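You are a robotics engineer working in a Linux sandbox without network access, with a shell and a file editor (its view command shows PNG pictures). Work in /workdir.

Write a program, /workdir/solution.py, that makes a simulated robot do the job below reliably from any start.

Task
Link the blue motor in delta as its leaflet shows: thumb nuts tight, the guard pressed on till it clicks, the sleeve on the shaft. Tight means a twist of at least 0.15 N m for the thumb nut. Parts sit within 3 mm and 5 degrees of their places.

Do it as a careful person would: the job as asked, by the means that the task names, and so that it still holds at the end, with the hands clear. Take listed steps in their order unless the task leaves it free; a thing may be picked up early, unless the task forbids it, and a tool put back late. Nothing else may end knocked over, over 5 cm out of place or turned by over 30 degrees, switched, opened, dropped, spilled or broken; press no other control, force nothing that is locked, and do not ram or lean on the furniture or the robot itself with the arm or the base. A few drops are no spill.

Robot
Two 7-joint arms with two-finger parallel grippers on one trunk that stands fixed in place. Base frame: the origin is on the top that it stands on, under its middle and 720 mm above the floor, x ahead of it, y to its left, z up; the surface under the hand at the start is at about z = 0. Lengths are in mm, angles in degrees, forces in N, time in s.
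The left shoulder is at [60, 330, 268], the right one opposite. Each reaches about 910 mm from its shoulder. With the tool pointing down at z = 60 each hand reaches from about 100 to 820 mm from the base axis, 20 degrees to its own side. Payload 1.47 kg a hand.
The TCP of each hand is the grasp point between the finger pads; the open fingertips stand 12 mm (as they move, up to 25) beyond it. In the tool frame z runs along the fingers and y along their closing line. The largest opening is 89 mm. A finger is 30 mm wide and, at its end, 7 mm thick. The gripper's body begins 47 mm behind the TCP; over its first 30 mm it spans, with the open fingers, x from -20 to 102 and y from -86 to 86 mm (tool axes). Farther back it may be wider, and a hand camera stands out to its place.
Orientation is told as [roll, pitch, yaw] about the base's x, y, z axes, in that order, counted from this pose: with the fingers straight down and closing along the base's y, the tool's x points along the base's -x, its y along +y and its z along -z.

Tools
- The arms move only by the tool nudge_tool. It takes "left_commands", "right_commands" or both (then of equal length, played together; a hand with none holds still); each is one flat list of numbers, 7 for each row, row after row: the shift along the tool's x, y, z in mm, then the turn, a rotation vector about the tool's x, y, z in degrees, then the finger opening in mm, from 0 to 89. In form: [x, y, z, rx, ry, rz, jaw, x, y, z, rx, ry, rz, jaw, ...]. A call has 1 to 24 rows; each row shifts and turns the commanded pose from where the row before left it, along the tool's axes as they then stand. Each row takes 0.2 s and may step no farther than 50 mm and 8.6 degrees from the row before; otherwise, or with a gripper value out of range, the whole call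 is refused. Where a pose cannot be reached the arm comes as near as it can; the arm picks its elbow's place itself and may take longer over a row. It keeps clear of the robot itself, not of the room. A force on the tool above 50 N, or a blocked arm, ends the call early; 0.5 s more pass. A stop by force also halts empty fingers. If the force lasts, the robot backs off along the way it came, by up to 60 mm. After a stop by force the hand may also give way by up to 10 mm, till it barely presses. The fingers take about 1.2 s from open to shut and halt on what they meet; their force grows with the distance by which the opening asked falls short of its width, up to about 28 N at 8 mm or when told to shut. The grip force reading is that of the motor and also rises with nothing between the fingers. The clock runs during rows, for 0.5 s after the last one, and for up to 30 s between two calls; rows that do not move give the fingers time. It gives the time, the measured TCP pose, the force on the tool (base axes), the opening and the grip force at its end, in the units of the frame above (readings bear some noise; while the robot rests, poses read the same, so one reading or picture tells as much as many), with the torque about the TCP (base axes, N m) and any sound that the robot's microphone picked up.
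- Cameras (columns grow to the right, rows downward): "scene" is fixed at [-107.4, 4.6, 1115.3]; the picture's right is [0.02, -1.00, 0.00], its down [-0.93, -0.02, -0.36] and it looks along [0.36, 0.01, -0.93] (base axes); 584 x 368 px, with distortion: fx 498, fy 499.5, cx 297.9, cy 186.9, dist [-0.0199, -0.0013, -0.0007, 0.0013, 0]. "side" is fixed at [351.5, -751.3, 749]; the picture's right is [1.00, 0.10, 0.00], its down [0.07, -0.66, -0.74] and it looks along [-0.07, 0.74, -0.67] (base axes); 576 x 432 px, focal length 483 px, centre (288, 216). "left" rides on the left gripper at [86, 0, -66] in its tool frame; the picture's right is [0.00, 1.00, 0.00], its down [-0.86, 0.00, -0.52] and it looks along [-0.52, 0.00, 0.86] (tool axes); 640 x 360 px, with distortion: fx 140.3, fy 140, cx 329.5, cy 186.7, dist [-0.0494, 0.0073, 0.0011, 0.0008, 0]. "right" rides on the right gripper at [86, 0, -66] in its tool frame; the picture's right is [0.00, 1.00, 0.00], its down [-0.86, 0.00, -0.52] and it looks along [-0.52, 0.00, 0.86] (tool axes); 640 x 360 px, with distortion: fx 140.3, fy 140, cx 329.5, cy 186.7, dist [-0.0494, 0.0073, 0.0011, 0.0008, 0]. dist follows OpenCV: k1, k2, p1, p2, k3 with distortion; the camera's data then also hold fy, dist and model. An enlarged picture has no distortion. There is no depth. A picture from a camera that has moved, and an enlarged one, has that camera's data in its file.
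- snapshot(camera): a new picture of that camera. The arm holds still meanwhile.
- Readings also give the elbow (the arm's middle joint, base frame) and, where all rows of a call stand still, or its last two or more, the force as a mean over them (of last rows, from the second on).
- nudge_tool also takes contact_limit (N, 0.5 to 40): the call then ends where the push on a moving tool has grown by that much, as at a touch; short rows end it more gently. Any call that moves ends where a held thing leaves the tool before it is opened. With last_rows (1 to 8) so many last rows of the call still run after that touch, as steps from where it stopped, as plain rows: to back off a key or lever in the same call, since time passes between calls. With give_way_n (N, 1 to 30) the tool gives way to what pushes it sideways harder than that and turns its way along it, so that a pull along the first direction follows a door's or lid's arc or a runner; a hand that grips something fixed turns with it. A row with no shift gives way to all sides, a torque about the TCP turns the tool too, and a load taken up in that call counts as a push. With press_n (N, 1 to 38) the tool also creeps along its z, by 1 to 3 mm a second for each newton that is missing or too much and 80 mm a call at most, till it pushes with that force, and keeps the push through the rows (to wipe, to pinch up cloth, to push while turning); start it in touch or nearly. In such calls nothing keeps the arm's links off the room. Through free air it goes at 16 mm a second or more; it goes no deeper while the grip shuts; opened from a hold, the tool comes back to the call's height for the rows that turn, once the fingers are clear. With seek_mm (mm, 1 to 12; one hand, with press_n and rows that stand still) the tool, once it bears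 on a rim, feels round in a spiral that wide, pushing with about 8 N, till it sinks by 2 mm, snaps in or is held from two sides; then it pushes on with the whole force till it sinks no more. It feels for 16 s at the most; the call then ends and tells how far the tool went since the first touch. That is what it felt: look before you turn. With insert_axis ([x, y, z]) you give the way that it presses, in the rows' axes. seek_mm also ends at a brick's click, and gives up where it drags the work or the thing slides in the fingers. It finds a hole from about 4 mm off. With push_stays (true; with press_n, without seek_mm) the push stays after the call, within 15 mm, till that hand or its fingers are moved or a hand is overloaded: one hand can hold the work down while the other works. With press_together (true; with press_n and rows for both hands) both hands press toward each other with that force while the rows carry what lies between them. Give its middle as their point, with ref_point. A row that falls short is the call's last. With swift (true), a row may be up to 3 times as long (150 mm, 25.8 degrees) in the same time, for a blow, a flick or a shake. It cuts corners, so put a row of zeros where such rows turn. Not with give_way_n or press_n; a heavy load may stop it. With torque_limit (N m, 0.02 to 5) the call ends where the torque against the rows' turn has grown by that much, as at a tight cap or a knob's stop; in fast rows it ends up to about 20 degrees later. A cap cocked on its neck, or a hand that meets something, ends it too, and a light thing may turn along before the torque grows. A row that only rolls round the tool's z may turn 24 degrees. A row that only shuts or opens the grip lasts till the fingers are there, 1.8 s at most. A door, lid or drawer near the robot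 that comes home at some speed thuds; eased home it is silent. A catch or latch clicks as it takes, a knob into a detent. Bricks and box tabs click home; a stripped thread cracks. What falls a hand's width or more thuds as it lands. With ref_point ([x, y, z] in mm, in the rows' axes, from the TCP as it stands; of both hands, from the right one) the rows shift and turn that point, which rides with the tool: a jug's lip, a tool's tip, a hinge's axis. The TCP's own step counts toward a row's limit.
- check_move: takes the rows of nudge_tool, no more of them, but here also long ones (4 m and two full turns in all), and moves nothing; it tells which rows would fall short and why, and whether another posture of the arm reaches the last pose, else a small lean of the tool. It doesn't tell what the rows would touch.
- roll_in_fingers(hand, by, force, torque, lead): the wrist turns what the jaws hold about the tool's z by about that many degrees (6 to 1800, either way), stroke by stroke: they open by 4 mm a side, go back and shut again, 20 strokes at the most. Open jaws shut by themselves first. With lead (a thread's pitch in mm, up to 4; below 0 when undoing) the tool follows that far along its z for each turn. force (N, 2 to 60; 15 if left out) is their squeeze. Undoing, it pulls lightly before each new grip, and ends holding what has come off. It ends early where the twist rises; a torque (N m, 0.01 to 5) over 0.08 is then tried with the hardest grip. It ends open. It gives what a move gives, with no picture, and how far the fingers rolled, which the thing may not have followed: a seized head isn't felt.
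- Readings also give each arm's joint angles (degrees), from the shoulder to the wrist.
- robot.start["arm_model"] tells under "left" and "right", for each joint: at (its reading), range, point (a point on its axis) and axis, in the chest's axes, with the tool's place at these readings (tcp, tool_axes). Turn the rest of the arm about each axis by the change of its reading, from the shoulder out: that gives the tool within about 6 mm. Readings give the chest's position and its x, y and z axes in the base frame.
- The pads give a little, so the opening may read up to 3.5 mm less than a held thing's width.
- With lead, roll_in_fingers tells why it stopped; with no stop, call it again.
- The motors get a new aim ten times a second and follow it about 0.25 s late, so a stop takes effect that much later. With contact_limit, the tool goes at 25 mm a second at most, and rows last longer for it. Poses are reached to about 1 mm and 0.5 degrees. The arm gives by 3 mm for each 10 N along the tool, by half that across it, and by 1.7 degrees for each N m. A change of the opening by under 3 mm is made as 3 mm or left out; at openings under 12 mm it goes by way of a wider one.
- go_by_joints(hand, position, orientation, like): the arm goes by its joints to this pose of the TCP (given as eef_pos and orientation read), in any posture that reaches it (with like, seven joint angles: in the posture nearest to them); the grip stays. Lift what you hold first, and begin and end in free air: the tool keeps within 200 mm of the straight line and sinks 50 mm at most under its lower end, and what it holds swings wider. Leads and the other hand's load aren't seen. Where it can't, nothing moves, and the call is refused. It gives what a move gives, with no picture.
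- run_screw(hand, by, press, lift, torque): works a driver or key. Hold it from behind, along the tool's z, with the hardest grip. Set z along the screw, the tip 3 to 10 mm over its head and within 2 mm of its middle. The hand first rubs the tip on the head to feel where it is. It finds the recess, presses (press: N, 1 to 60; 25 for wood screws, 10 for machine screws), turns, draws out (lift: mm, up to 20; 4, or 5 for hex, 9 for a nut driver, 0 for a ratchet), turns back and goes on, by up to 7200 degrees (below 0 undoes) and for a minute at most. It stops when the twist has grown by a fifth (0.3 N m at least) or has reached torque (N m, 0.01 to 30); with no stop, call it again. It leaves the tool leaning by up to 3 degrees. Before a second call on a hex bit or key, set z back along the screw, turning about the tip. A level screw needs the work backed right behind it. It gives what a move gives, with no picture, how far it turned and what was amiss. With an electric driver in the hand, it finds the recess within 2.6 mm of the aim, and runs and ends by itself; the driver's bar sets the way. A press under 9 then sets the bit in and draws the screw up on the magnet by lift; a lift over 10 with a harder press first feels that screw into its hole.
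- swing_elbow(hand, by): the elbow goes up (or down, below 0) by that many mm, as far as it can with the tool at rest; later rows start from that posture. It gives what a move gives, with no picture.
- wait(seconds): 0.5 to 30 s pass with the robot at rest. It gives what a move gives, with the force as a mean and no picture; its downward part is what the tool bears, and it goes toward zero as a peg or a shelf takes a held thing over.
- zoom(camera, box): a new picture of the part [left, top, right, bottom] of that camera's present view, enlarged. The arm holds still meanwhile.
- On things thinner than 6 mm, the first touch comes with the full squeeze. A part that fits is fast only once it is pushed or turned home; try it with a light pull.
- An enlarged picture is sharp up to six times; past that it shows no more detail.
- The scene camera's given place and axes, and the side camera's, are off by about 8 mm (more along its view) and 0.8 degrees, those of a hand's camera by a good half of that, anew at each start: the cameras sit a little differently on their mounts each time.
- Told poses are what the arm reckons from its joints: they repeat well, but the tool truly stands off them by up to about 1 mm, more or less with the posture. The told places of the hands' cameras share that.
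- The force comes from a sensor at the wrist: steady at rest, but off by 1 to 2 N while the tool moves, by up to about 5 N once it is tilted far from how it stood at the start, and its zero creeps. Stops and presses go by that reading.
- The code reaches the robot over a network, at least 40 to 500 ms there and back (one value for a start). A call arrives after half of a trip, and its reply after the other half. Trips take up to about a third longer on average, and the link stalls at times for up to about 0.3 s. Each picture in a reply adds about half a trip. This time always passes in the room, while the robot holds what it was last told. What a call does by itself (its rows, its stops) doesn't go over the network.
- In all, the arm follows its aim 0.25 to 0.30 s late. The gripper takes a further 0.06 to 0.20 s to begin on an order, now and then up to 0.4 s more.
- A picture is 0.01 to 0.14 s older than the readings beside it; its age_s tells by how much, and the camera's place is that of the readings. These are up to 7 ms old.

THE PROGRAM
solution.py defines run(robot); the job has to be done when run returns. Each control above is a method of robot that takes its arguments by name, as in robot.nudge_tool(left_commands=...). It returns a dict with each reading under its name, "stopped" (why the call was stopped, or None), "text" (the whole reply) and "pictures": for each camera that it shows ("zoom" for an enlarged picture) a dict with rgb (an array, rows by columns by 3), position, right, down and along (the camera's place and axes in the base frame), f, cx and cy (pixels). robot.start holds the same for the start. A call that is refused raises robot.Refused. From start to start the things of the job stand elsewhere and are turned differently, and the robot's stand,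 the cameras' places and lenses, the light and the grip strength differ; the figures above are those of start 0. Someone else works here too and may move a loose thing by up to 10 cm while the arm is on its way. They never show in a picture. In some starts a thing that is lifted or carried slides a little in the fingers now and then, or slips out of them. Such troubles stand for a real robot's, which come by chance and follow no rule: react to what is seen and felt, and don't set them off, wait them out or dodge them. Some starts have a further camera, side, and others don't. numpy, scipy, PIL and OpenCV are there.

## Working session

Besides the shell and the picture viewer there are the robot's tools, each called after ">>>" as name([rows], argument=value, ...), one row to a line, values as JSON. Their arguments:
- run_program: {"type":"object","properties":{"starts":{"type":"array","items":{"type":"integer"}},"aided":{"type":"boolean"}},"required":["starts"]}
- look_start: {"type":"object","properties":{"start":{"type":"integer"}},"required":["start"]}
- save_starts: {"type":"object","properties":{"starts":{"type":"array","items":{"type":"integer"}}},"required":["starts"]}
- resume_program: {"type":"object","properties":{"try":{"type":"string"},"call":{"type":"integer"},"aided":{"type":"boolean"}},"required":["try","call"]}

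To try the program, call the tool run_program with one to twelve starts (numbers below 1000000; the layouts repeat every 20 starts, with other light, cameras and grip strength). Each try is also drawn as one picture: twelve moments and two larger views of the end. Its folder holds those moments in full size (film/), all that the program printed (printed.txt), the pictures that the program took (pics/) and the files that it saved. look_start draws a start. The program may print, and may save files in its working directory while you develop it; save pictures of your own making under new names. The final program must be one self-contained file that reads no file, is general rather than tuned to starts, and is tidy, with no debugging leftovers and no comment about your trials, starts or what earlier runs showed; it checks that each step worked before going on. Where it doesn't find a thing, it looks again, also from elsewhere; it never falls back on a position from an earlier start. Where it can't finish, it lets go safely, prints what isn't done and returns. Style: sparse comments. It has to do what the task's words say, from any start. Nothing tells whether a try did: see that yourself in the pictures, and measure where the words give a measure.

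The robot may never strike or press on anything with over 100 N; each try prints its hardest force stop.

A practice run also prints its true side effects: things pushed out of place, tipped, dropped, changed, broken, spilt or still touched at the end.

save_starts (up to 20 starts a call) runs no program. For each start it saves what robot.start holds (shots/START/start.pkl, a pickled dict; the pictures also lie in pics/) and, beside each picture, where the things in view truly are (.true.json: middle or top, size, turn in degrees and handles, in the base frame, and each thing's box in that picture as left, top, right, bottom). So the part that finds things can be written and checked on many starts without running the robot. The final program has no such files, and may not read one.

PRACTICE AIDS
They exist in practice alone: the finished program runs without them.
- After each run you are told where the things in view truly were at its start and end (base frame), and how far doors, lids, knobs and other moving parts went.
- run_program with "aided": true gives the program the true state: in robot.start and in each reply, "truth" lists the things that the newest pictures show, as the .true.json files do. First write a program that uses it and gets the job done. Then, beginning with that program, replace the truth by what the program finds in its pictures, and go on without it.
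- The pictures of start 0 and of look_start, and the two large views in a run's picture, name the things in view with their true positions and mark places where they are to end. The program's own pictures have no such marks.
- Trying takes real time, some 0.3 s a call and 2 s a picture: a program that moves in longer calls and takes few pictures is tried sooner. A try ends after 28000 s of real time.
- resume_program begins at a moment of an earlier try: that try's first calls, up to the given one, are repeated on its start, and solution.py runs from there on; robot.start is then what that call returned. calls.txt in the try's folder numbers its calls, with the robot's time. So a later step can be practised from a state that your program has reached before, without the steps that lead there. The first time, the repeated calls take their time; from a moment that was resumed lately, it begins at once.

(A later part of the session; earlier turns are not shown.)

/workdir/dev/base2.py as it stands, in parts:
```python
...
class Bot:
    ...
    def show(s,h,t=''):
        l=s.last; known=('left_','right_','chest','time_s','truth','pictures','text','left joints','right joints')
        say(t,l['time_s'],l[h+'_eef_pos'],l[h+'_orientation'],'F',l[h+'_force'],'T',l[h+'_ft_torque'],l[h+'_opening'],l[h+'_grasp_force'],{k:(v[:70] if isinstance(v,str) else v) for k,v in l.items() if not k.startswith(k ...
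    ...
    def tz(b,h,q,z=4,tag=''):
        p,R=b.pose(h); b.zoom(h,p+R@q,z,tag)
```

>>> run_program(starts=[0], aided=true)

```text
start 0: the program ran to its end; ended at 119 s after 63 calls; force stops 0; side effects: mt nut4 is still touched; picture: runs/010_start0/film.png
truly, at the start (base frame, mm): blue strap link middle [236.0, -18.0, 15.0], turned -163.0 degrees; blue strap link middle [370.0, 404.0, 15.0], turned 176.0 degrees; blue strap link middle [296.0, 335.0, 15.0], turned -90.0 degrees; shaft sleeve middle [296.0, -212.0, 21.0], turned 89.0 degrees; thumb nut middle [232.0, 81.0, 21.0], turned -162.0 degrees; thumb nut middle [401.0, -308.0, 21.0], turned -60.0 degrees; thumb nut middle [503.0, -328.0, 12.0], turned -35.0 degrees; thumb nut middle [483.0, -156.0, 21.0], turned 115.0 degrees; thumb nut middle [360.0, -128.0, 21.0], turned -82.0 degrees; thumb nut middle [333.0, -317.0, 21.0], turned -107.0 degrees; clear guard middle [410.0, 285.0, 39.0], turned -90.0 degrees; blue motor middle [353.0, 52.0, 89.0], turned -90.0 degrees; motor kit board middle [358.0, 50.0, 7.0], turned -90.0 degrees; motor leaflet middle [616.0, 54.0, 133.0], turned -92.0 degrees
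truly, at the end (base frame, mm): blue strap link middle [236.0, -18.0, 15.0], turned -163.0 degrees; blue strap link middle [370.0, 404.0, 15.0], turned 176.0 degrees; blue strap link middle [353.0, 20.0, 161.0], turned -91.0 degrees; shaft sleeve middle [296.0, -213.0, 21.0], turned 84.0 degrees; thumb nut middle [232.0, 81.0, 21.0], turned -162.0 degrees; thumb nut middle [401.0, -308.0, 21.0], turned -60.0 degrees; thumb nut middle [503.0, -328.0, 12.0], turned -35.0 degrees; thumb nut middle [483.0, -156.0, 21.0], turned 115.0 degrees; thumb nut middle [372.0, 20.0, 169.0], turned -137.0 degrees; thumb nut middle [333.0, -317.0, 21.0], turned -107.0 degrees; clear guard middle [410.0, 285.0, 39.0], turned -90.0 degrees; blue motor middle [353.0, 52.0, 89.0], turned -90.0 degrees; motor kit board middle [358.0, 50.0, 7.0], turned -90.0 degrees; motor leaflet middle [616.0, 54.0, 133.0], turned -92.0 degrees
```

```bash
cd /workdir; D=$(ls -d runs/* | tail -1); cat $D/log.txt | cut -c1-220 | awk '/^step/{print; getline; next} {print}'
```

```text
over 16.6 [353.1, 18.7, 201.2] [0.1, -0.1, -179.9] F [0.1, 0.2, 0.3] T [-0.03, 0.01, 0.01] 14.8 28.0 {}
down 19.9 [353.2, 19.6, 182.7] [0.1, -0.2, -179.9] F [-0.3, 0.4, 0.5] T [-0.02, 0.01, -0.01] 14.8 27.5 {'stopped': 'stopped in row 11 (left hand): the force on the tool changed by as muc'}
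press 21.5 [353.3, 19.5, 182.7] [0.0, -0.2, -180.0] F [-3.1, 3.2, 8.6] T [0.04, 0.11, -0.02] 14.8 27.9 {}
grip 33.9 [359.8, -128.5, 48.2] [-0.1, 0.1, 179.9] F [0.1, -0.4, 0.0] T [0.06, 0.01, 0.0] 20.7 28.1 {}
over 40.1 [372.1, 19.7, 211.2] [0.2, -0.1, 0.0] F [-0.1, -0.3, -0.6] T [0.03, -0.01, -0.01] 20.7 27.7 {}
down 42.3 [372.8, 19.7, 202.4] [0.3, -0.2, -0.1] F [0.3, 0.1, 0.4] T [0.06, -0.12, -0.02] 20.7 28.0 {'stopped': 'stopped in row 7 (right hand): the force on the tool changed by as muc'}
[20.2, 1.4, 28.2, 120.0, -0.7, 58.4, -131.2]
press 43.5 [372.7, 19.8, 202.4] [0.2, -0.3, -0.1] F [0.1, -0.9, 5.1] T [-0.1, -0.11, -0.02] 20.7 28.1 {}
     [20.3, 1.4, 28.2, 120.0, -0.9, 58.5, -131.0]
turn 47.5 [372.8, 20.1, 201.1] [-0.3, -0.1, 72.0] F [0.3, -1.4, 5.5] T [-0.01, 0.01, 0.02] 20.3 27.7 {}
     [24.9, 1.5, 23.6, 119.9, -1.0, 58.5, 157.0]
back 51.5 [372.2, 19.7, 198.5] [0.0, 0.0, -0.1] F [0.3, -0.3, 0.1] T [0.04, 0.04, 0.0] 26.5 0.1 {}
     [20.7, 1.7, 27.8, 120.2, -1.0, 58.3, -130.9]
turn 55.6 [372.3, 19.3, 197.8] [-0.3, 0.1, 71.8] F [0.8, -1.0, 3.1] T [0.02, 0.04, 0.01] 20.7 27.6 {}
     [25.5, 1.7, 23.0, 120.3, -1.1, 58.1, 157.3]
refused row 2 steps farther than a row can; nothing moved
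back 59.1 [372.7, 19.6, 196.7] [0.0, 0.1, 0.2] F [-0.1, -0.3, 0.4] T [0.05, -0.03, 0.0] 26.9 0.0 {}
     [21.1, 2.1, 27.3, 120.1, -1.0, 58.1, -131.2]
turn 63.4 [372.8, 19.6, 195.7] [-0.1, -0.1, 71.8] F [1.0, -0.1, 0.3] T [-0.11, 0.07, -0.02] 19.5 27.9 {}
     [26.0, 1.9, 22.4, 120.5, -0.9, 57.7, 157.1]
refused row 2 steps farther than a row can; nothing moved
back 66.9 [372.3, 19.6, 195.9] [0.1, -0.1, 0.4] F [-0.2, -0.4, -0.4] T [0.05, -0.02, 0.0] 26.9 0.0 {}
     [21.2, 1.9, 27.3, 120.5, -1.0, 57.7, -131.4]
turn 71.0 [372.3, 19.3, 195.1] [-0.2, -0.1, 71.8] F [0.4, -1.0, 2.7] T [0.06, -0.01, 0.01] 20.7 27.8 {}
     [26.1, 1.8, 22.3, 120.6, -1.0, 57.6, 157.2]
refused row 2 steps farther than a row can; nothing moved
back 74.5 [372.1, 19.8, 194.5] [0.1, 0.0, 0.1] F [0.0, -0.3, 0.1] T [0.04, 0.0, -0.01] 26.9 0.0 {}
     [21.3, 2.1, 27.2, 120.5, -1.1, 57.6, -131.1]
turn 79.0 [372.3, 19.4, 193.5] [-0.2, -0.2, 71.9] F [0.0, 0.1, 0.1] T [0.03, -0.01, -0.02] 19.9 28.2 {}
     [26.3, 1.8, 22.1, 120.9, -1.0, 57.1, 157.1]
refused row 2 steps farther than a row can; nothing moved
back 82.7 [372.0, 19.8, 193.1] [0.2, 0.0, 0.1] F [0.1, 0.0, -0.1] T [0.01, 0.01, 0.0] 27.3 0.1 {}
     [21.3, 2.1, 27.2, 120.7, -1.0, 57.3, -131.1]
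turn 87.1 [372.3, 19.2, 192.2] [-0.2, -0.1, 71.9] F [-0.2, 0.2, 0.0] T [0.03, -0.05, -0.03] 20.3 27.8 {}
     [26.5, 2.0, 21.9, 120.9, -1.0, 57.0, 157.1]
refused row 2 steps farther than a row can; nothing moved
back 90.9 [372.2, 19.7, 191.9] [0.2, 0.2, 0.3] F [0.0, -0.3, -0.1] T [0.05, -0.01, -0.01] 26.5 0.1 {}
     [21.3, 2.2, 27.1, 120.8, -0.9, 57.2, -131.4]
turn 94.5 [372.7, 19.7, 191.3] [0.0, 0.2, 153.0] F [0.3, -1.0, -0.1] T [0.09, -0.07, 0.01] 20.7 27.6 {'stopped': 'stopped in row 12 (right hand): the torque grew by the amount asked; t'}
     [25.4, 2.3, 23.1, 120.7, -1.3, 57.1, 76.2]
back 97.0 [372.9, 20.0, 191.3] [0.3, -0.2, -86.8] F [-0.1, -0.3, -0.1] T [0.05, -0.02, 0.0] 26.5 0.0 {}
     [23.0, 2.4, 25.6, 120.7, -1.7, 57.1, -43.6]
grip 98.5 [372.4, 20.2, 191.5] [0.2, -0.2, -86.9] F [-1.7, -0.2, 0.2] T [0.03, 0.01, 0.01] 20.7 27.9 {}
     [23.1, 2.4, 25.6, 120.7, -1.6, 57.2, -43.6]
slow 100.6 [372.7, 20.1, 191.4] [0.0, -0.1, -125.0] F [0.0, -0.8, 0.3] T [0.04, -0.02, 0.0] 20.7 27.8 {'stopped': 'stopped in row 6 (right hand): the torque grew by the amount asked; th'}
     [23.8, 2.5, 24.7, 120.5, -1.3, 57.3, -5.8]
step 101.5 [372.7, 20.1, 191.4] [0.0, -0.1, -128.2] F [0.1, -0.5, -0.2] T [0.05, -0.02, 0.0] 20.7 27.8 {}
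step 102.3 [372.7, 20.0, 191.4] [0.0, -0.2, -131.2] F [0.2, 0.0, -0.1] T [-0.02, 0.03, 0.01] 20.7 28.1 {}
step 103.1 [372.7, 20.0, 191.3] [0.0, -0.2, -134.2] F [-0.3, -0.3, 0.0] T [0.02, -0.04, 0.01] 20.7 28.2 {}
step 104.0 [372.7, 20.0, 191.3] [0.0, -0.2, -137.0] F [0.0, -0.6, 0.0] T [0.05, 0.02, 0.02] 20.7 28.2 {}
step 104.8 [372.8, 20.0, 191.3] [0.0, -0.3, -139.9] F [0.1, -0.3, 0.0] T [0.03, 0.02, 0.01] 20.7 27.3 {}
step 105.6 [372.8, 20.0, 191.3] [0.0, -0.3, -142.9] F [-0.1, 0.0, 0.1] T [-0.01, -0.03, 0.01] 20.7 27.4 {}
step 106.5 [372.8, 19.9, 191.3] [0.0, -0.3, -146.2] F [-0.2, -0.3, -0.1] T [0.03, -0.04, 0.03] 20.7 27.6 {}
step 107.3 [372.8, 19.9, 191.3] [0.0, -0.3, -149.2] F [0.1, -0.5, -0.2] T [0.11, 0.02, -0.02] 20.7 28.3 {}
step 108.2 [372.8, 19.9, 191.3] [0.0, -0.3, -152.1] F [-0.1, -0.5, 0.0] T [0.05, 0.03, 0.01] 20.7 27.5 {}
step 109.0 [372.7, 19.9, 191.3] [0.0, -0.2, -155.1] F [0.1, -0.3, 0.1] T [0.04, 0.19, 0.04] 20.7 27.7 {}
step 109.8 [372.8, 19.8, 191.3] [-0.1, -0.2, -158.1] F [-0.1, -0.2, -0.1] T [0.03, -0.02, 0.02] 20.7 27.7 {}
step 110.7 [372.8, 19.8, 191.3] [-0.1, -0.3, -161.1] F [-0.4, -0.6, -0.1] T [0.08, -0.04, 0.0] 20.7 28.0 {}
step 111.5 [372.8, 19.8, 191.3] [-0.1, -0.3, -164.1] F [0.1, -0.4, -0.1] T [0.04, 0.01, -0.01] 20.7 27.7 {}
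step 112.3 [372.8, 19.8, 191.2] [-0.1, -0.3, -167.1] F [0.0, -0.2, 0.1] T [0.03, 0.01, 0.02] 20.7 27.9 {}
step 113.2 [372.8, 19.8, 191.2] [-0.1, -0.3, -169.9] F [0.1, -0.3, 0.1] T [0.02, 0.0, 0.01] 20.7 28.1 {}
step 114.0 [372.8, 19.7, 191.2] [-0.1, -0.3, -172.9] F [-0.2, -0.4, -0.1] T [0.03, -0.02, -0.01] 20.7 27.9 {}
step 114.8 [372.8, 19.7, 191.2] [-0.1, -0.3, -176.1] F [0.2, -0.3, 0.2] T [0.0, 0.03, 0.01] 20.7 27.5 {}
step 115.7 [372.8, 19.7, 191.2] [-0.1, -0.3, -178.9] F [-0.3, -0.5, 0.3] T [0.03, -0.02, -0.01] 20.7 28.0 {}
step 116.5 [372.8, 19.8, 191.2] [0.1, -0.3, 178.0] F [0.2, -0.7, 0.2] T [0.09, -0.01, 0.02] 20.7 27.3 {}
step 117.3 [372.8, 19.7, 191.2] [0.1, -0.3, 175.1] F [0.0, -0.6, 0.0] T [0.03, -0.02, 0.01] 20.7 27.6 {}
step 118.2 [372.8, 19.7, 191.2] [0.1, -0.3, 172.0] F [-0.4, -0.3, 0.4] T [0.01, -0.08, 0.02] 20.7 28.1 {}
step 119.0 [372.8, 19.7, 191.2] [0.1, -0.3, 169.0] F [0.1, -0.4, 0.3] T [0.04, 0.03, 0.01] 20.7 27.8 {}
```

```bash
cd /workdir; cat dev/base2.py > solution.py; cat >> solution.py <<'EOF'
def run(robot):
    b = Bot(robot); h='right'
    def call(rows,tag,**k):
        b.last=robot.nudge_tool(right_commands=[float(v) for r in rows for v in r],**k); b.show(h,tag)
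    call([[0,0,0,0,0,0,27]]+[[0,0,-.5,0,0,-22.5,27]]*8,'back')
    call([[0,0,0,0,0,0,0]],'grip')
    for k in range(40):
        t=abs(b.last[h+'_ft_torque'][2])
        call([[0,0,0,0,0,8 if t<.06 else 3,0]],'step')
        if t>1.2 or b.last.get('heard'): break
    b.tz(h,(0,0,35),4)
EOF
```

```text
(no output)
```

>>> resume_program(try="010_start0", call=63, aided=true)

```text
refused: call: 1 to 58 in that try
```

```bash
cd /workdir; D=$(ls -d runs/* | tail -1); cat $D/log.txt | cut -c1-220
```

```text
over 16.6 [353.1, 18.7, 201.2] [0.1, -0.1, -179.9] F [0.1, 0.2, 0.3] T [-0.03, 0.01, 0.01] 14.8 28.0 {}
down 19.9 [353.2, 19.6, 182.7] [0.1, -0.2, -179.9] F [-0.3, 0.4, 0.5] T [-0.02, 0.01, -0.01] 14.8 27.5 {'stopped': 'stopped in row 11 (left hand): the force on the tool changed by as muc'}
press 21.5 [353.3, 19.5, 182.7] [0.0, -0.2, -180.0] F [-3.1, 3.2, 8.6] T [0.04, 0.11, -0.02] 14.8 27.9 {}
grip 33.9 [359.8, -128.5, 48.2] [-0.1, 0.1, 179.9] F [0.1, -0.4, 0.0] T [0.06, 0.01, 0.0] 20.7 28.1 {}
over 40.1 [372.1, 19.7, 211.2] [0.2, -0.1, 0.0] F [-0.1, -0.3, -0.6] T [0.03, -0.01, -0.01] 20.7 27.7 {}
down 42.3 [372.8, 19.7, 202.4] [0.3, -0.2, -0.1] F [0.3, 0.1, 0.4] T [0.06, -0.12, -0.02] 20.7 28.0 {'stopped': 'stopped in row 7 (right hand): the force on the tool changed by as muc'}
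[20.2, 1.4, 28.2, 120.0, -0.7, 58.4, -131.2]
press 43.5 [372.7, 19.8, 202.4] [0.2, -0.3, -0.1] F [0.1, -0.9, 5.1] T [-0.1, -0.11, -0.02] 20.7 28.1 {}
     [20.3, 1.4, 28.2, 120.0, -0.9, 58.5, -131.0]
turn 47.5 [372.8, 20.1, 201.1] [-0.3, -0.1, 72.0] F [0.3, -1.4, 5.5] T [-0.01, 0.01, 0.02] 20.3 27.7 {}
     [24.9, 1.5, 23.6, 119.9, -1.0, 58.5, 157.0]
back 51.5 [372.2, 19.7, 198.5] [0.0, 0.0, -0.1] F [0.3, -0.3, 0.1] T [0.04, 0.04, 0.0] 26.5 0.1 {}
     [20.7, 1.7, 27.8, 120.2, -1.0, 58.3, -130.9]
turn 55.6 [372.3, 19.3, 197.8] [-0.3, 0.1, 71.8] F [0.8, -1.0, 3.1] T [0.02, 0.04, 0.01] 20.7 27.6 {}
     [25.5, 1.7, 23.0, 120.3, -1.1, 58.1, 157.3]
refused row 2 steps farther than a row can; nothing moved
back 59.1 [372.7, 19.6, 196.7] [0.0, 0.1, 0.2] F [-0.1, -0.3, 0.4] T [0.05, -0.03, 0.0] 26.9 0.0 {}
     [21.1, 2.1, 27.3, 120.1, -1.0, 58.1, -131.2]
turn 63.4 [372.8, 19.6, 195.7] [-0.1, -0.1, 71.8] F [1.0, -0.1, 0.3] T [-0.11, 0.07, -0.02] 19.5 27.9 {}
     [26.0, 1.9, 22.4, 120.5, -0.9, 57.7, 157.1]
refused row 2 steps farther than a row can; nothing moved
back 66.9 [372.3, 19.6, 195.9] [0.1, -0.1, 0.4] F [-0.2, -0.4, -0.4] T [0.05, -0.02, 0.0] 26.9 0.0 {}
     [21.2, 1.9, 27.3, 120.5, -1.0, 57.7, -131.4]
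turn 71.0 [372.3, 19.3, 195.1] [-0.2, -0.1, 71.8] F [0.4, -1.0, 2.7] T [0.06, -0.01, 0.01] 20.7 27.8 {}
     [26.1, 1.8, 22.3, 120.6, -1.0, 57.6, 157.2]
refused row 2 steps farther than a row can; nothing moved
back 74.5 [372.1, 19.8, 194.5] [0.1, 0.0, 0.1] F [0.0, -0.3, 0.1] T [0.04, 0.0, -0.01] 26.9 0.0 {}
     [21.3, 2.1, 27.2, 120.5, -1.1, 57.6, -131.1]
turn 79.0 [372.3, 19.4, 193.5] [-0.2, -0.2, 71.9] F [0.0, 0.1, 0.1] T [0.03, -0.01, -0.02] 19.9 28.2 {}
     [26.3, 1.8, 22.1, 120.9, -1.0, 57.1, 157.1]
refused row 2 steps farther than a row can; nothing moved
back 82.7 [372.0, 19.8, 193.1] [0.2, 0.0, 0.1] F [0.1, 0.0, -0.1] T [0.01, 0.01, 0.0] 27.3 0.1 {}
     [21.3, 2.1, 27.2, 120.7, -1.0, 57.3, -131.1]
turn 87.1 [372.3, 19.2, 192.2] [-0.2, -0.1, 71.9] F [-0.2, 0.2, 0.0] T [0.03, -0.05, -0.03] 20.3 27.8 {}
     [26.5, 2.0, 21.9, 120.9, -1.0, 57.0, 157.1]
refused row 2 steps farther than a row can; nothing moved
back 90.9 [372.2, 19.7, 191.9] [0.2, 0.2, 0.3] F [0.0, -0.3, -0.1] T [0.05, -0.01, -0.01] 26.5 0.1 {}
     [21.3, 2.2, 27.1, 120.8, -0.9, 57.2, -131.4]
turn 94.5 [372.7, 19.7, 191.3] [0.0, 0.2, 153.0] F [0.3, -1.0, -0.1] T [0.09, -0.07, 0.01] 20.7 27.6 {'stopped': 'stopped in row 12 (right hand): the torque grew by the amount asked; t'}
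     [25.4, 2.3, 23.1, 120.7, -1.3, 57.1, 76.2]
back 97.0 [372.9, 20.0, 191.3] [0.3, -0.2, -86.8] F [-0.1, -0.3, -0.1] T [0.05, -0.02, 0.0] 26.5 0.0 {}
     [23.0, 2.4, 25.6, 120.7, -1.7, 57.1, -43.6]
grip 98.5 [372.4, 20.2, 191.5] [0.2, -0.2, -86.9] F [-1.7, -0.2, 0.2] T [0.03, 0.01, 0.01] 20.7 27.9 {}
     [23.1, 2.4, 25.6, 120.7, -1.6, 57.2, -43.6]
slow 100.6 [372.7, 20.1, 191.4] [0.0, -0.1, -125.0] F [0.0, -0.8, 0.3] T [0.04, -0.02, 0.0] 20.7 27.8 {'stopped': 'stopped in row 6 (right hand): the torque grew by the amount asked; th'}
     [23.8, 2.5, 24.7, 120.5, -1.3, 57.3, -5.8]
step 101.5 [372.7, 20.1, 191.4] [0.0, -0.1, -128.2] F [0.1, -0.5, -0.2] T [0.05, -0.02, 0.0] 20.7 27.8 {}
     [23.9, 2.5, 24.6, 120.5, -1.3, 57.4, -2.6]
step 102.3 [372.7, 20.0, 191.4] [0.0, -0.2, -131.2] F [0.2, 0.0, -0.1] T [-0.02, 0.03, 0.01] 20.7 28.1 {}
     [24.0, 2.6, 24.5, 120.4, -1.3, 57.4, 0.4]
step 103.1 [372.7, 20.0, 191.3] [0.0, -0.2, -134.2] F [-0.3, -0.3, 0.0] T [0.02, -0.04, 0.01] 20.7 28.2 {}
     [24.0, 2.6, 24.5, 120.4, -1.2, 57.4, 3.3]
step 104.0 [372.7, 20.0, 191.3] [0.0, -0.2, -137.0] F [0.0, -0.6, 0.0] T [0.05, 0.02, 0.02] 20.7 28.2 {}
     [24.1, 2.6, 24.4, 120.4, -1.2, 57.5, 6.1]
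step 104.8 [372.8, 20.0, 191.3] [0.0, -0.3, -139.9] F [0.1, -0.3, 0.0] T [0.03, 0.02, 0.01] 20.7 27.3 {}
     [24.2, 2.6, 24.3, 120.4, -1.2, 57.5, 9.0]
step 105.6 [372.8, 20.0, 191.3] [0.0, -0.3, -142.9] F [-0.1, 0.0, 0.1] T [-0.01, -0.03, 0.01] 20.7 27.4 {}
     [24.2, 2.6, 24.3, 120.3, -1.2, 57.6, 12.0]
step 106.5 [372.8, 19.9, 191.3] [0.0, -0.3, -146.2] F [-0.2, -0.3, -0.1] T [0.03, -0.04, 0.03] 20.7 27.6 {}
     [24.3, 2.6, 24.2, 120.3, -1.2, 57.6, 15.2]
step 107.3 [372.8, 19.9, 191.3] [0.0, -0.3, -149.2] F [0.1, -0.5, -0.2] T [0.11, 0.02, -0.02] 20.7 28.3 {}
     [24.4, 2.6, 24.1, 120.3, -1.2, 57.6, 18.2]
step 108.2 [372.8, 19.9, 191.3] [0.0, -0.3, -152.1] F [-0.1, -0.5, 0.0] T [0.05, 0.03, 0.01] 20.7 27.5 {}
     [24.4, 2.6, 24.0, 120.4, -1.1, 57.5, 21.1]
step 109.0 [372.7, 19.9, 191.3] [0.0, -0.2, -155.1] F [0.1, -0.3, 0.1] T [0.04, 0.19, 0.04] 20.7 27.7 {}
     [24.5, 2.5, 24.0, 120.5, -1.1, 57.4, 24.1]
step 109.8 [372.8, 19.8, 191.3] [-0.1, -0.2, -158.1] F [-0.1, -0.2, -0.1] T [0.03, -0.02, 0.02] 20.7 27.7 {}
     [24.5, 2.5, 23.9, 120.5, -1.0, 57.4, 27.0]
step 110.7 [372.8, 19.8, 191.3] [-0.1, -0.3, -161.1] F [-0.4, -0.6, -0.1] T [0.08, -0.04, 0.0] 20.7 28.0 {}
     [24.6, 2.5, 23.8, 120.5, -1.0, 57.4, 30.0]
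step 111.5 [372.8, 19.8, 191.3] [-0.1, -0.3, -164.1] F [0.1, -0.4, -0.1] T [0.04, 0.01, -0.01] 20.7 27.7 {}
     [24.6, 2.5, 23.7, 120.5, -0.9, 57.4, 33.0]
step 112.3 [372.8, 19.8, 191.2] [-0.1, -0.3, -167.1] F [0.0, -0.2, 0.1] T [0.03, 0.01, 0.02] 20.7 27.9 {}
     [24.7, 2.5, 23.7, 120.5, -0.9, 57.4, 36.0]
step 113.2 [372.8, 19.8, 191.2] [-0.1, -0.3, -169.9] F [0.1, -0.3, 0.1] T [0.02, 0.0, 0.01] 20.7 28.1 {}
     [24.8, 2.5, 23.6, 120.5, -0.9, 57.3, 38.7]
step 114.0 [372.8, 19.7, 191.2] [-0.1, -0.3, -172.9] F [-0.2, -0.4, -0.1] T [0.03, -0.02, -0.01] 20.7 27.9 {}
     [24.8, 2.5, 23.5, 120.5, -0.9, 57.3, 41.7]
step 114.8 [372.8, 19.7, 191.2] [-0.1, -0.3, -176.1] F [0.2, -0.3, 0.2] T [0.0, 0.03, 0.01] 20.7 27.5 {}
     [24.9, 2.5, 23.5, 120.6, -0.9, 57.3, 44.9]
step 115.7 [372.8, 19.7, 191.2] [-0.1, -0.3, -178.9] F [-0.3, -0.5, 0.3] T [0.03, -0.02, -0.01] 20.7 28.0 {}
     [24.9, 2.4, 23.4, 120.6, -0.8, 57.3, 47.7]
step 116.5 [372.8, 19.8, 191.2] [0.1, -0.3, 178.0] F [0.2, -0.7, 0.2] T [0.09, -0.01, 0.02] 20.7 27.3 {}
     [25.0, 2.5, 23.4, 120.4, -1.0, 57.4, 50.9]
step 117.3 [372.8, 19.7, 191.2] [0.1, -0.3, 175.1] F [0.0, -0.6, 0.0] T [0.03, -0.02, 0.01] 20.7 27.6 {}
     [25.1, 2.5, 23.3, 120.5, -1.0, 57.4, 53.9]
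step 118.2 [372.8, 19.7, 191.2] [0.1, -0.3, 172.0] F [-0.4, -0.3, 0.4] T [0.01, -0.08, 0.02] 20.7 28.1 {}
     [25.2, 2.5, 23.2, 120.5, -1.0, 57.4, 56.9]
step 119.0 [372.8, 19.7, 191.2] [0.1, -0.3, 169.0] F [0.1, -0.4, 0.3] T [0.04, 0.03, 0.01] 20.7 27.8 {}
     [25.2, 2.5, 23.2, 120.5, -1.0, 57.4, 59.9]
```

>>> resume_program(try="010_start0", call=58, aided=true)

```text
start 0: the program ran to its end; ended at 159 s after 43 calls; force stops 0; side effects: mt nut4 is still touched; picture: runs/011_start0/film.png
truly, at the start (base frame, mm): blue strap link middle [236.0, -18.0, 15.0], turned -163.0 degrees; blue strap link middle [370.0, 404.0, 15.0], turned 176.0 degrees; blue strap link middle [296.0, 335.0, 15.0], turned -90.0 degrees; shaft sleeve middle [296.0, -212.0, 21.0], turned 89.0 degrees; thumb nut middle [232.0, 81.0, 21.0], turned -162.0 degrees; thumb nut middle [401.0, -308.0, 21.0], turned -60.0 degrees; thumb nut middle [503.0, -328.0, 12.0], turned -35.0 degrees; thumb nut middle [483.0, -156.0, 21.0], turned 115.0 degrees; thumb nut middle [360.0, -128.0, 21.0], turned -82.0 degrees; thumb nut middle [333.0, -317.0, 21.0], turned -107.0 degrees; clear guard middle [410.0, 285.0, 39.0], turned -90.0 degrees; blue motor middle [353.0, 52.0, 89.0], turned -90.0 degrees; motor kit board middle [358.0, 50.0, 7.0], turned -90.0 degrees; motor leaflet middle [616.0, 54.0, 133.0], turned -92.0 degrees
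truly, at the end (base frame, mm): blue strap link middle [236.0, -18.0, 15.0], turned -163.0 degrees; blue strap link middle [370.0, 404.0, 15.0], turned 176.0 degrees; blue strap link middle [352.0, 20.0, 160.0], turned -91.0 degrees; shaft sleeve middle [296.0, -213.0, 21.0], turned 83.0 degrees; thumb nut middle [232.0, 81.0, 21.0], turned -162.0 degrees; thumb nut middle [401.0, -308.0, 21.0], turned -60.0 degrees; thumb nut middle [503.0, -328.0, 12.0], turned -35.0 degrees; thumb nut middle [483.0, -156.0, 21.0], turned 115.0 degrees; thumb nut middle [372.0, 20.0, 168.0], turned 79.0 degrees; thumb nut middle [333.0, -317.0, 21.0], turned -107.0 degrees; clear guard middle [410.0, 285.0, 39.0], turned -90.0 degrees; blue motor middle [352.0, 52.0, 89.0], turned -90.0 degrees; motor kit board middle [358.0, 50.0, 7.0], turned -90.0 degrees; motor leaflet middle [616.0, 54.0, 133.0], turned -92.0 degrees
```

```bash
cd /workdir; D=$(ls -d runs/* | tail -1); echo $D; cat $D/log.txt | cut -c1-160 | tail -45
```

```text
runs/011_start0
back 123.5 [372.5, 19.9, 194.7] [0.1, 0.0, -80.9] F [-0.2, -0.3, -0.5] T [0.04, -0.04, 0.0] 26.9 0.0 {}
grip 124.7 [372.3, 20.1, 194.7] [0.1, 0.0, -81.0] F [-0.7, -0.8, 0.6] T [0.04, 0.09, -0.02] 20.7 28.7 {}
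step 125.6 [372.3, 20.1, 194.7] [0.1, 0.1, -88.9] F [0.1, -0.2, 0.2] T [0.05, 0.03, -0.02] 20.7 27.9 {}
step 126.4 [372.3, 20.1, 194.7] [0.1, 0.1, -97.0] F [0.0, -0.1, -0.2] T [0.02, -0.01, -0.01] 20.7 27.8 {}
step 127.2 [372.4, 20.1, 194.7] [0.1, 0.1, -105.1] F [0.3, -0.1, 0.4] T [0.02, 0.02, -0.01] 20.7 28.2 {}
step 128.1 [372.4, 20.1, 194.6] [0.1, 0.1, -112.9] F [0.3, -0.6, 0.0] T [0.08, 0.01, 0.02] 20.7 28.1 {}
step 128.9 [372.5, 20.1, 194.6] [0.1, 0.1, -121.0] F [0.1, -0.1, 0.0] T [0.01, -0.06, 0.02] 20.7 28.0 {}
step 129.7 [372.5, 20.1, 194.6] [0.1, 0.1, -129.1] F [0.6, -0.1, -0.1] T [0.02, -0.13, 0.07] 20.7 27.9 {}
step 130.6 [372.5, 20.1, 194.6] [0.1, 0.1, -131.7] F [0.5, -0.2, -0.3] T [0.04, 0.03, 0.13] 20.7 27.6 {}
step 131.4 [372.5, 20.0, 194.6] [0.1, 0.0, -135.0] F [-0.2, -0.5, 0.1] T [0.07, -0.06, 0.1] 20.3 28.1 {}
step 132.2 [372.5, 20.0, 194.6] [0.1, 0.0, -137.9] F [-0.1, -0.3, 0.1] T [0.05, 0.06, 0.04] 19.9 28.0 {}
step 133.1 [372.5, 19.9, 194.6] [0.0, 0.0, -145.8] F [-0.1, -0.1, 0.0] T [0.06, 0.1, 0.11] 19.5 28.5 {}
step 133.9 [372.5, 19.9, 194.6] [0.0, 0.0, -148.6] F [-0.1, -0.5, 0.0] T [0.05, -0.05, 0.2] 19.5 27.7 {}
step 134.8 [372.4, 19.8, 194.6] [0.0, 0.0, -151.7] F [0.1, -0.1, 0.0] T [0.08, 0.04, 0.16] 19.1 27.9 {}
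step 135.6 [372.4, 19.8, 194.6] [0.0, 0.0, -154.4] F [-0.1, -0.3, 0.0] T [0.01, -0.03, 0.21] 19.1 28.1 {}
step 136.4 [372.3, 19.8, 194.6] [0.0, 0.0, -157.8] F [0.3, -0.2, 0.1] T [0.01, 0.01, 0.33] 19.5 27.8 {}
step 137.3 [372.2, 19.8, 194.6] [0.0, 0.0, -160.5] F [0.5, 0.0, 0.1] T [-0.04, 0.07, 0.27] 19.5 28.0 {}
step 138.1 [372.1, 19.7, 194.6] [0.0, 0.0, -163.4] F [1.0, 0.4, 0.0] T [-0.02, -0.03, 0.36] 19.5 28.0 {}
step 138.9 [372.1, 19.7, 194.6] [0.0, 0.0, -166.3] F [0.8, 0.7, 0.1] T [0.03, -0.01, 0.37] 19.5 27.3 {}
step 139.8 [372.2, 19.8, 194.5] [0.0, -0.1, -169.4] F [-2.3, -1.3, 0.7] T [0.14, 0.08, 0.39] 19.9 28.7 {}
step 140.6 [372.3, 19.8, 194.6] [0.0, -0.1, -172.6] F [0.1, 0.2, -0.2] T [0.13, 0.05, 0.33] 19.9 28.2 {}
step 141.4 [372.2, 19.8, 194.5] [-0.1, -0.1, -175.6] F [-0.2, -0.2, -0.2] T [0.06, 0.0, 0.34] 20.3 28.0 {}
step 142.3 [372.0, 19.8, 194.5] [-0.1, -0.1, -178.3] F [-0.3, -0.2, -0.1] T [0.04, -0.05, 0.33] 20.3 27.7 {}
step 143.1 [372.2, 19.8, 194.5] [0.0, -0.1, 178.6] F [1.8, 1.5, 0.1] T [-0.01, -0.04, 0.26] 20.7 27.9 {}
step 144.1 [371.7, 19.8, 194.6] [0.0, -0.1, 175.5] F [0.5, 1.3, -0.1] T [-0.07, -0.02, 0.21] 20.7 28.0 {}
step 144.9 [372.1, 19.8, 194.7] [-0.1, 0.2, 172.3] F [-1.5, 0.2, -0.1] T [0.11, 0.08, 0.24] 20.7 28.1 {}
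step 145.8 [372.5, 19.7, 194.5] [-0.1, 0.2, 169.3] F [1.1, 0.6, 0.0] T [-0.05, -0.03, 0.19] 20.7 27.9 {}
step 146.6 [372.4, 19.7, 194.5] [-0.1, 0.2, 166.5] F [0.1, -0.4, -0.1] T [0.09, 0.02, 0.17] 20.7 27.9 {}
step 147.4 [372.4, 19.7, 194.5] [-0.2, 0.2, 163.0] F [0.4, 0.2, -0.2] T [0.05, 0.05, 0.14] 20.7 28.0 {}
step 148.3 [372.3, 19.7, 194.5] [-0.2, 0.2, 160.1] F [-0.2, -0.2, 0.0] T [0.04, -0.07, 0.12] 20.3 28.1 {}
step 149.1 [372.3, 19.7, 194.5] [-0.2, 0.2, 157.2] F [-0.3, -0.5, -0.1] T [0.1, -0.03, 0.08] 20.3 28.0 {}
step 149.9 [372.2, 19.8, 194.5] [-0.1, 0.2, 154.1] F [1.2, 1.8, -0.2] T [-0.05, 0.05, 0.06] 19.9 27.9 {}
step 151.6 [372.1, 19.8, 194.5] [-0.2, 0.2, 150.8] F [1.4, 2.0, -0.2] T [0.03, -0.06, 0.01] 19.5 27.5 {}
step 152.4 [372.5, 19.5, 194.6] [-0.2, 0.1, 143.8] F [-0.2, -0.8, -0.6] T [0.03, -0.08, 0.38] 19.9 27.8 {}
step 153.2 [372.2, 19.7, 194.6] [-0.2, 0.1, 140.6] F [0.6, -0.6, -0.2] T [0.08, 0.03, 0.38] 19.9 27.7 {}
step 154.1 [372.0, 19.9, 194.6] [-0.2, 0.1, 137.6] F [0.7, 1.3, -0.3] T [0.02, 0.08, 0.31] 20.3 27.9 {}
step 154.9 [372.4, 19.6, 194.6] [-0.1, 0.0, 134.5] F [0.0, -0.2, -0.4] T [0.1, -0.02, 0.3] 20.7 27.7 {}
step 155.7 [372.3, 19.6, 194.6] [-0.1, 0.0, 131.5] F [0.5, 0.1, -0.3] T [0.07, 0.05, 0.25] 20.7 27.4 {}
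step 156.6 [372.2, 19.8, 194.7] [-0.1, -0.1, 128.5] F [1.6, 0.8, 0.0] T [0.05, 0.08, 0.28] 20.7 27.9 {}
step 157.4 [372.1, 19.9, 194.7] [0.0, -0.2, 125.3] F [-2.2, -0.8, -0.2] T [0.07, 0.02, 0.24] 20.7 27.6 {}
step 158.2 [372.4, 19.5, 194.7] [0.0, -0.2, 122.5] F [-0.4, -1.0, -0.1] T [0.14, 0.02, 0.17] 20.7 27.8 {}
step 159.1 [372.5, 19.3, 194.7] [0.0, -0.2, 119.3] F [0.4, -0.2, -0.1] T [0.09, 0.04, 0.16] 20.7 27.5 {}
```

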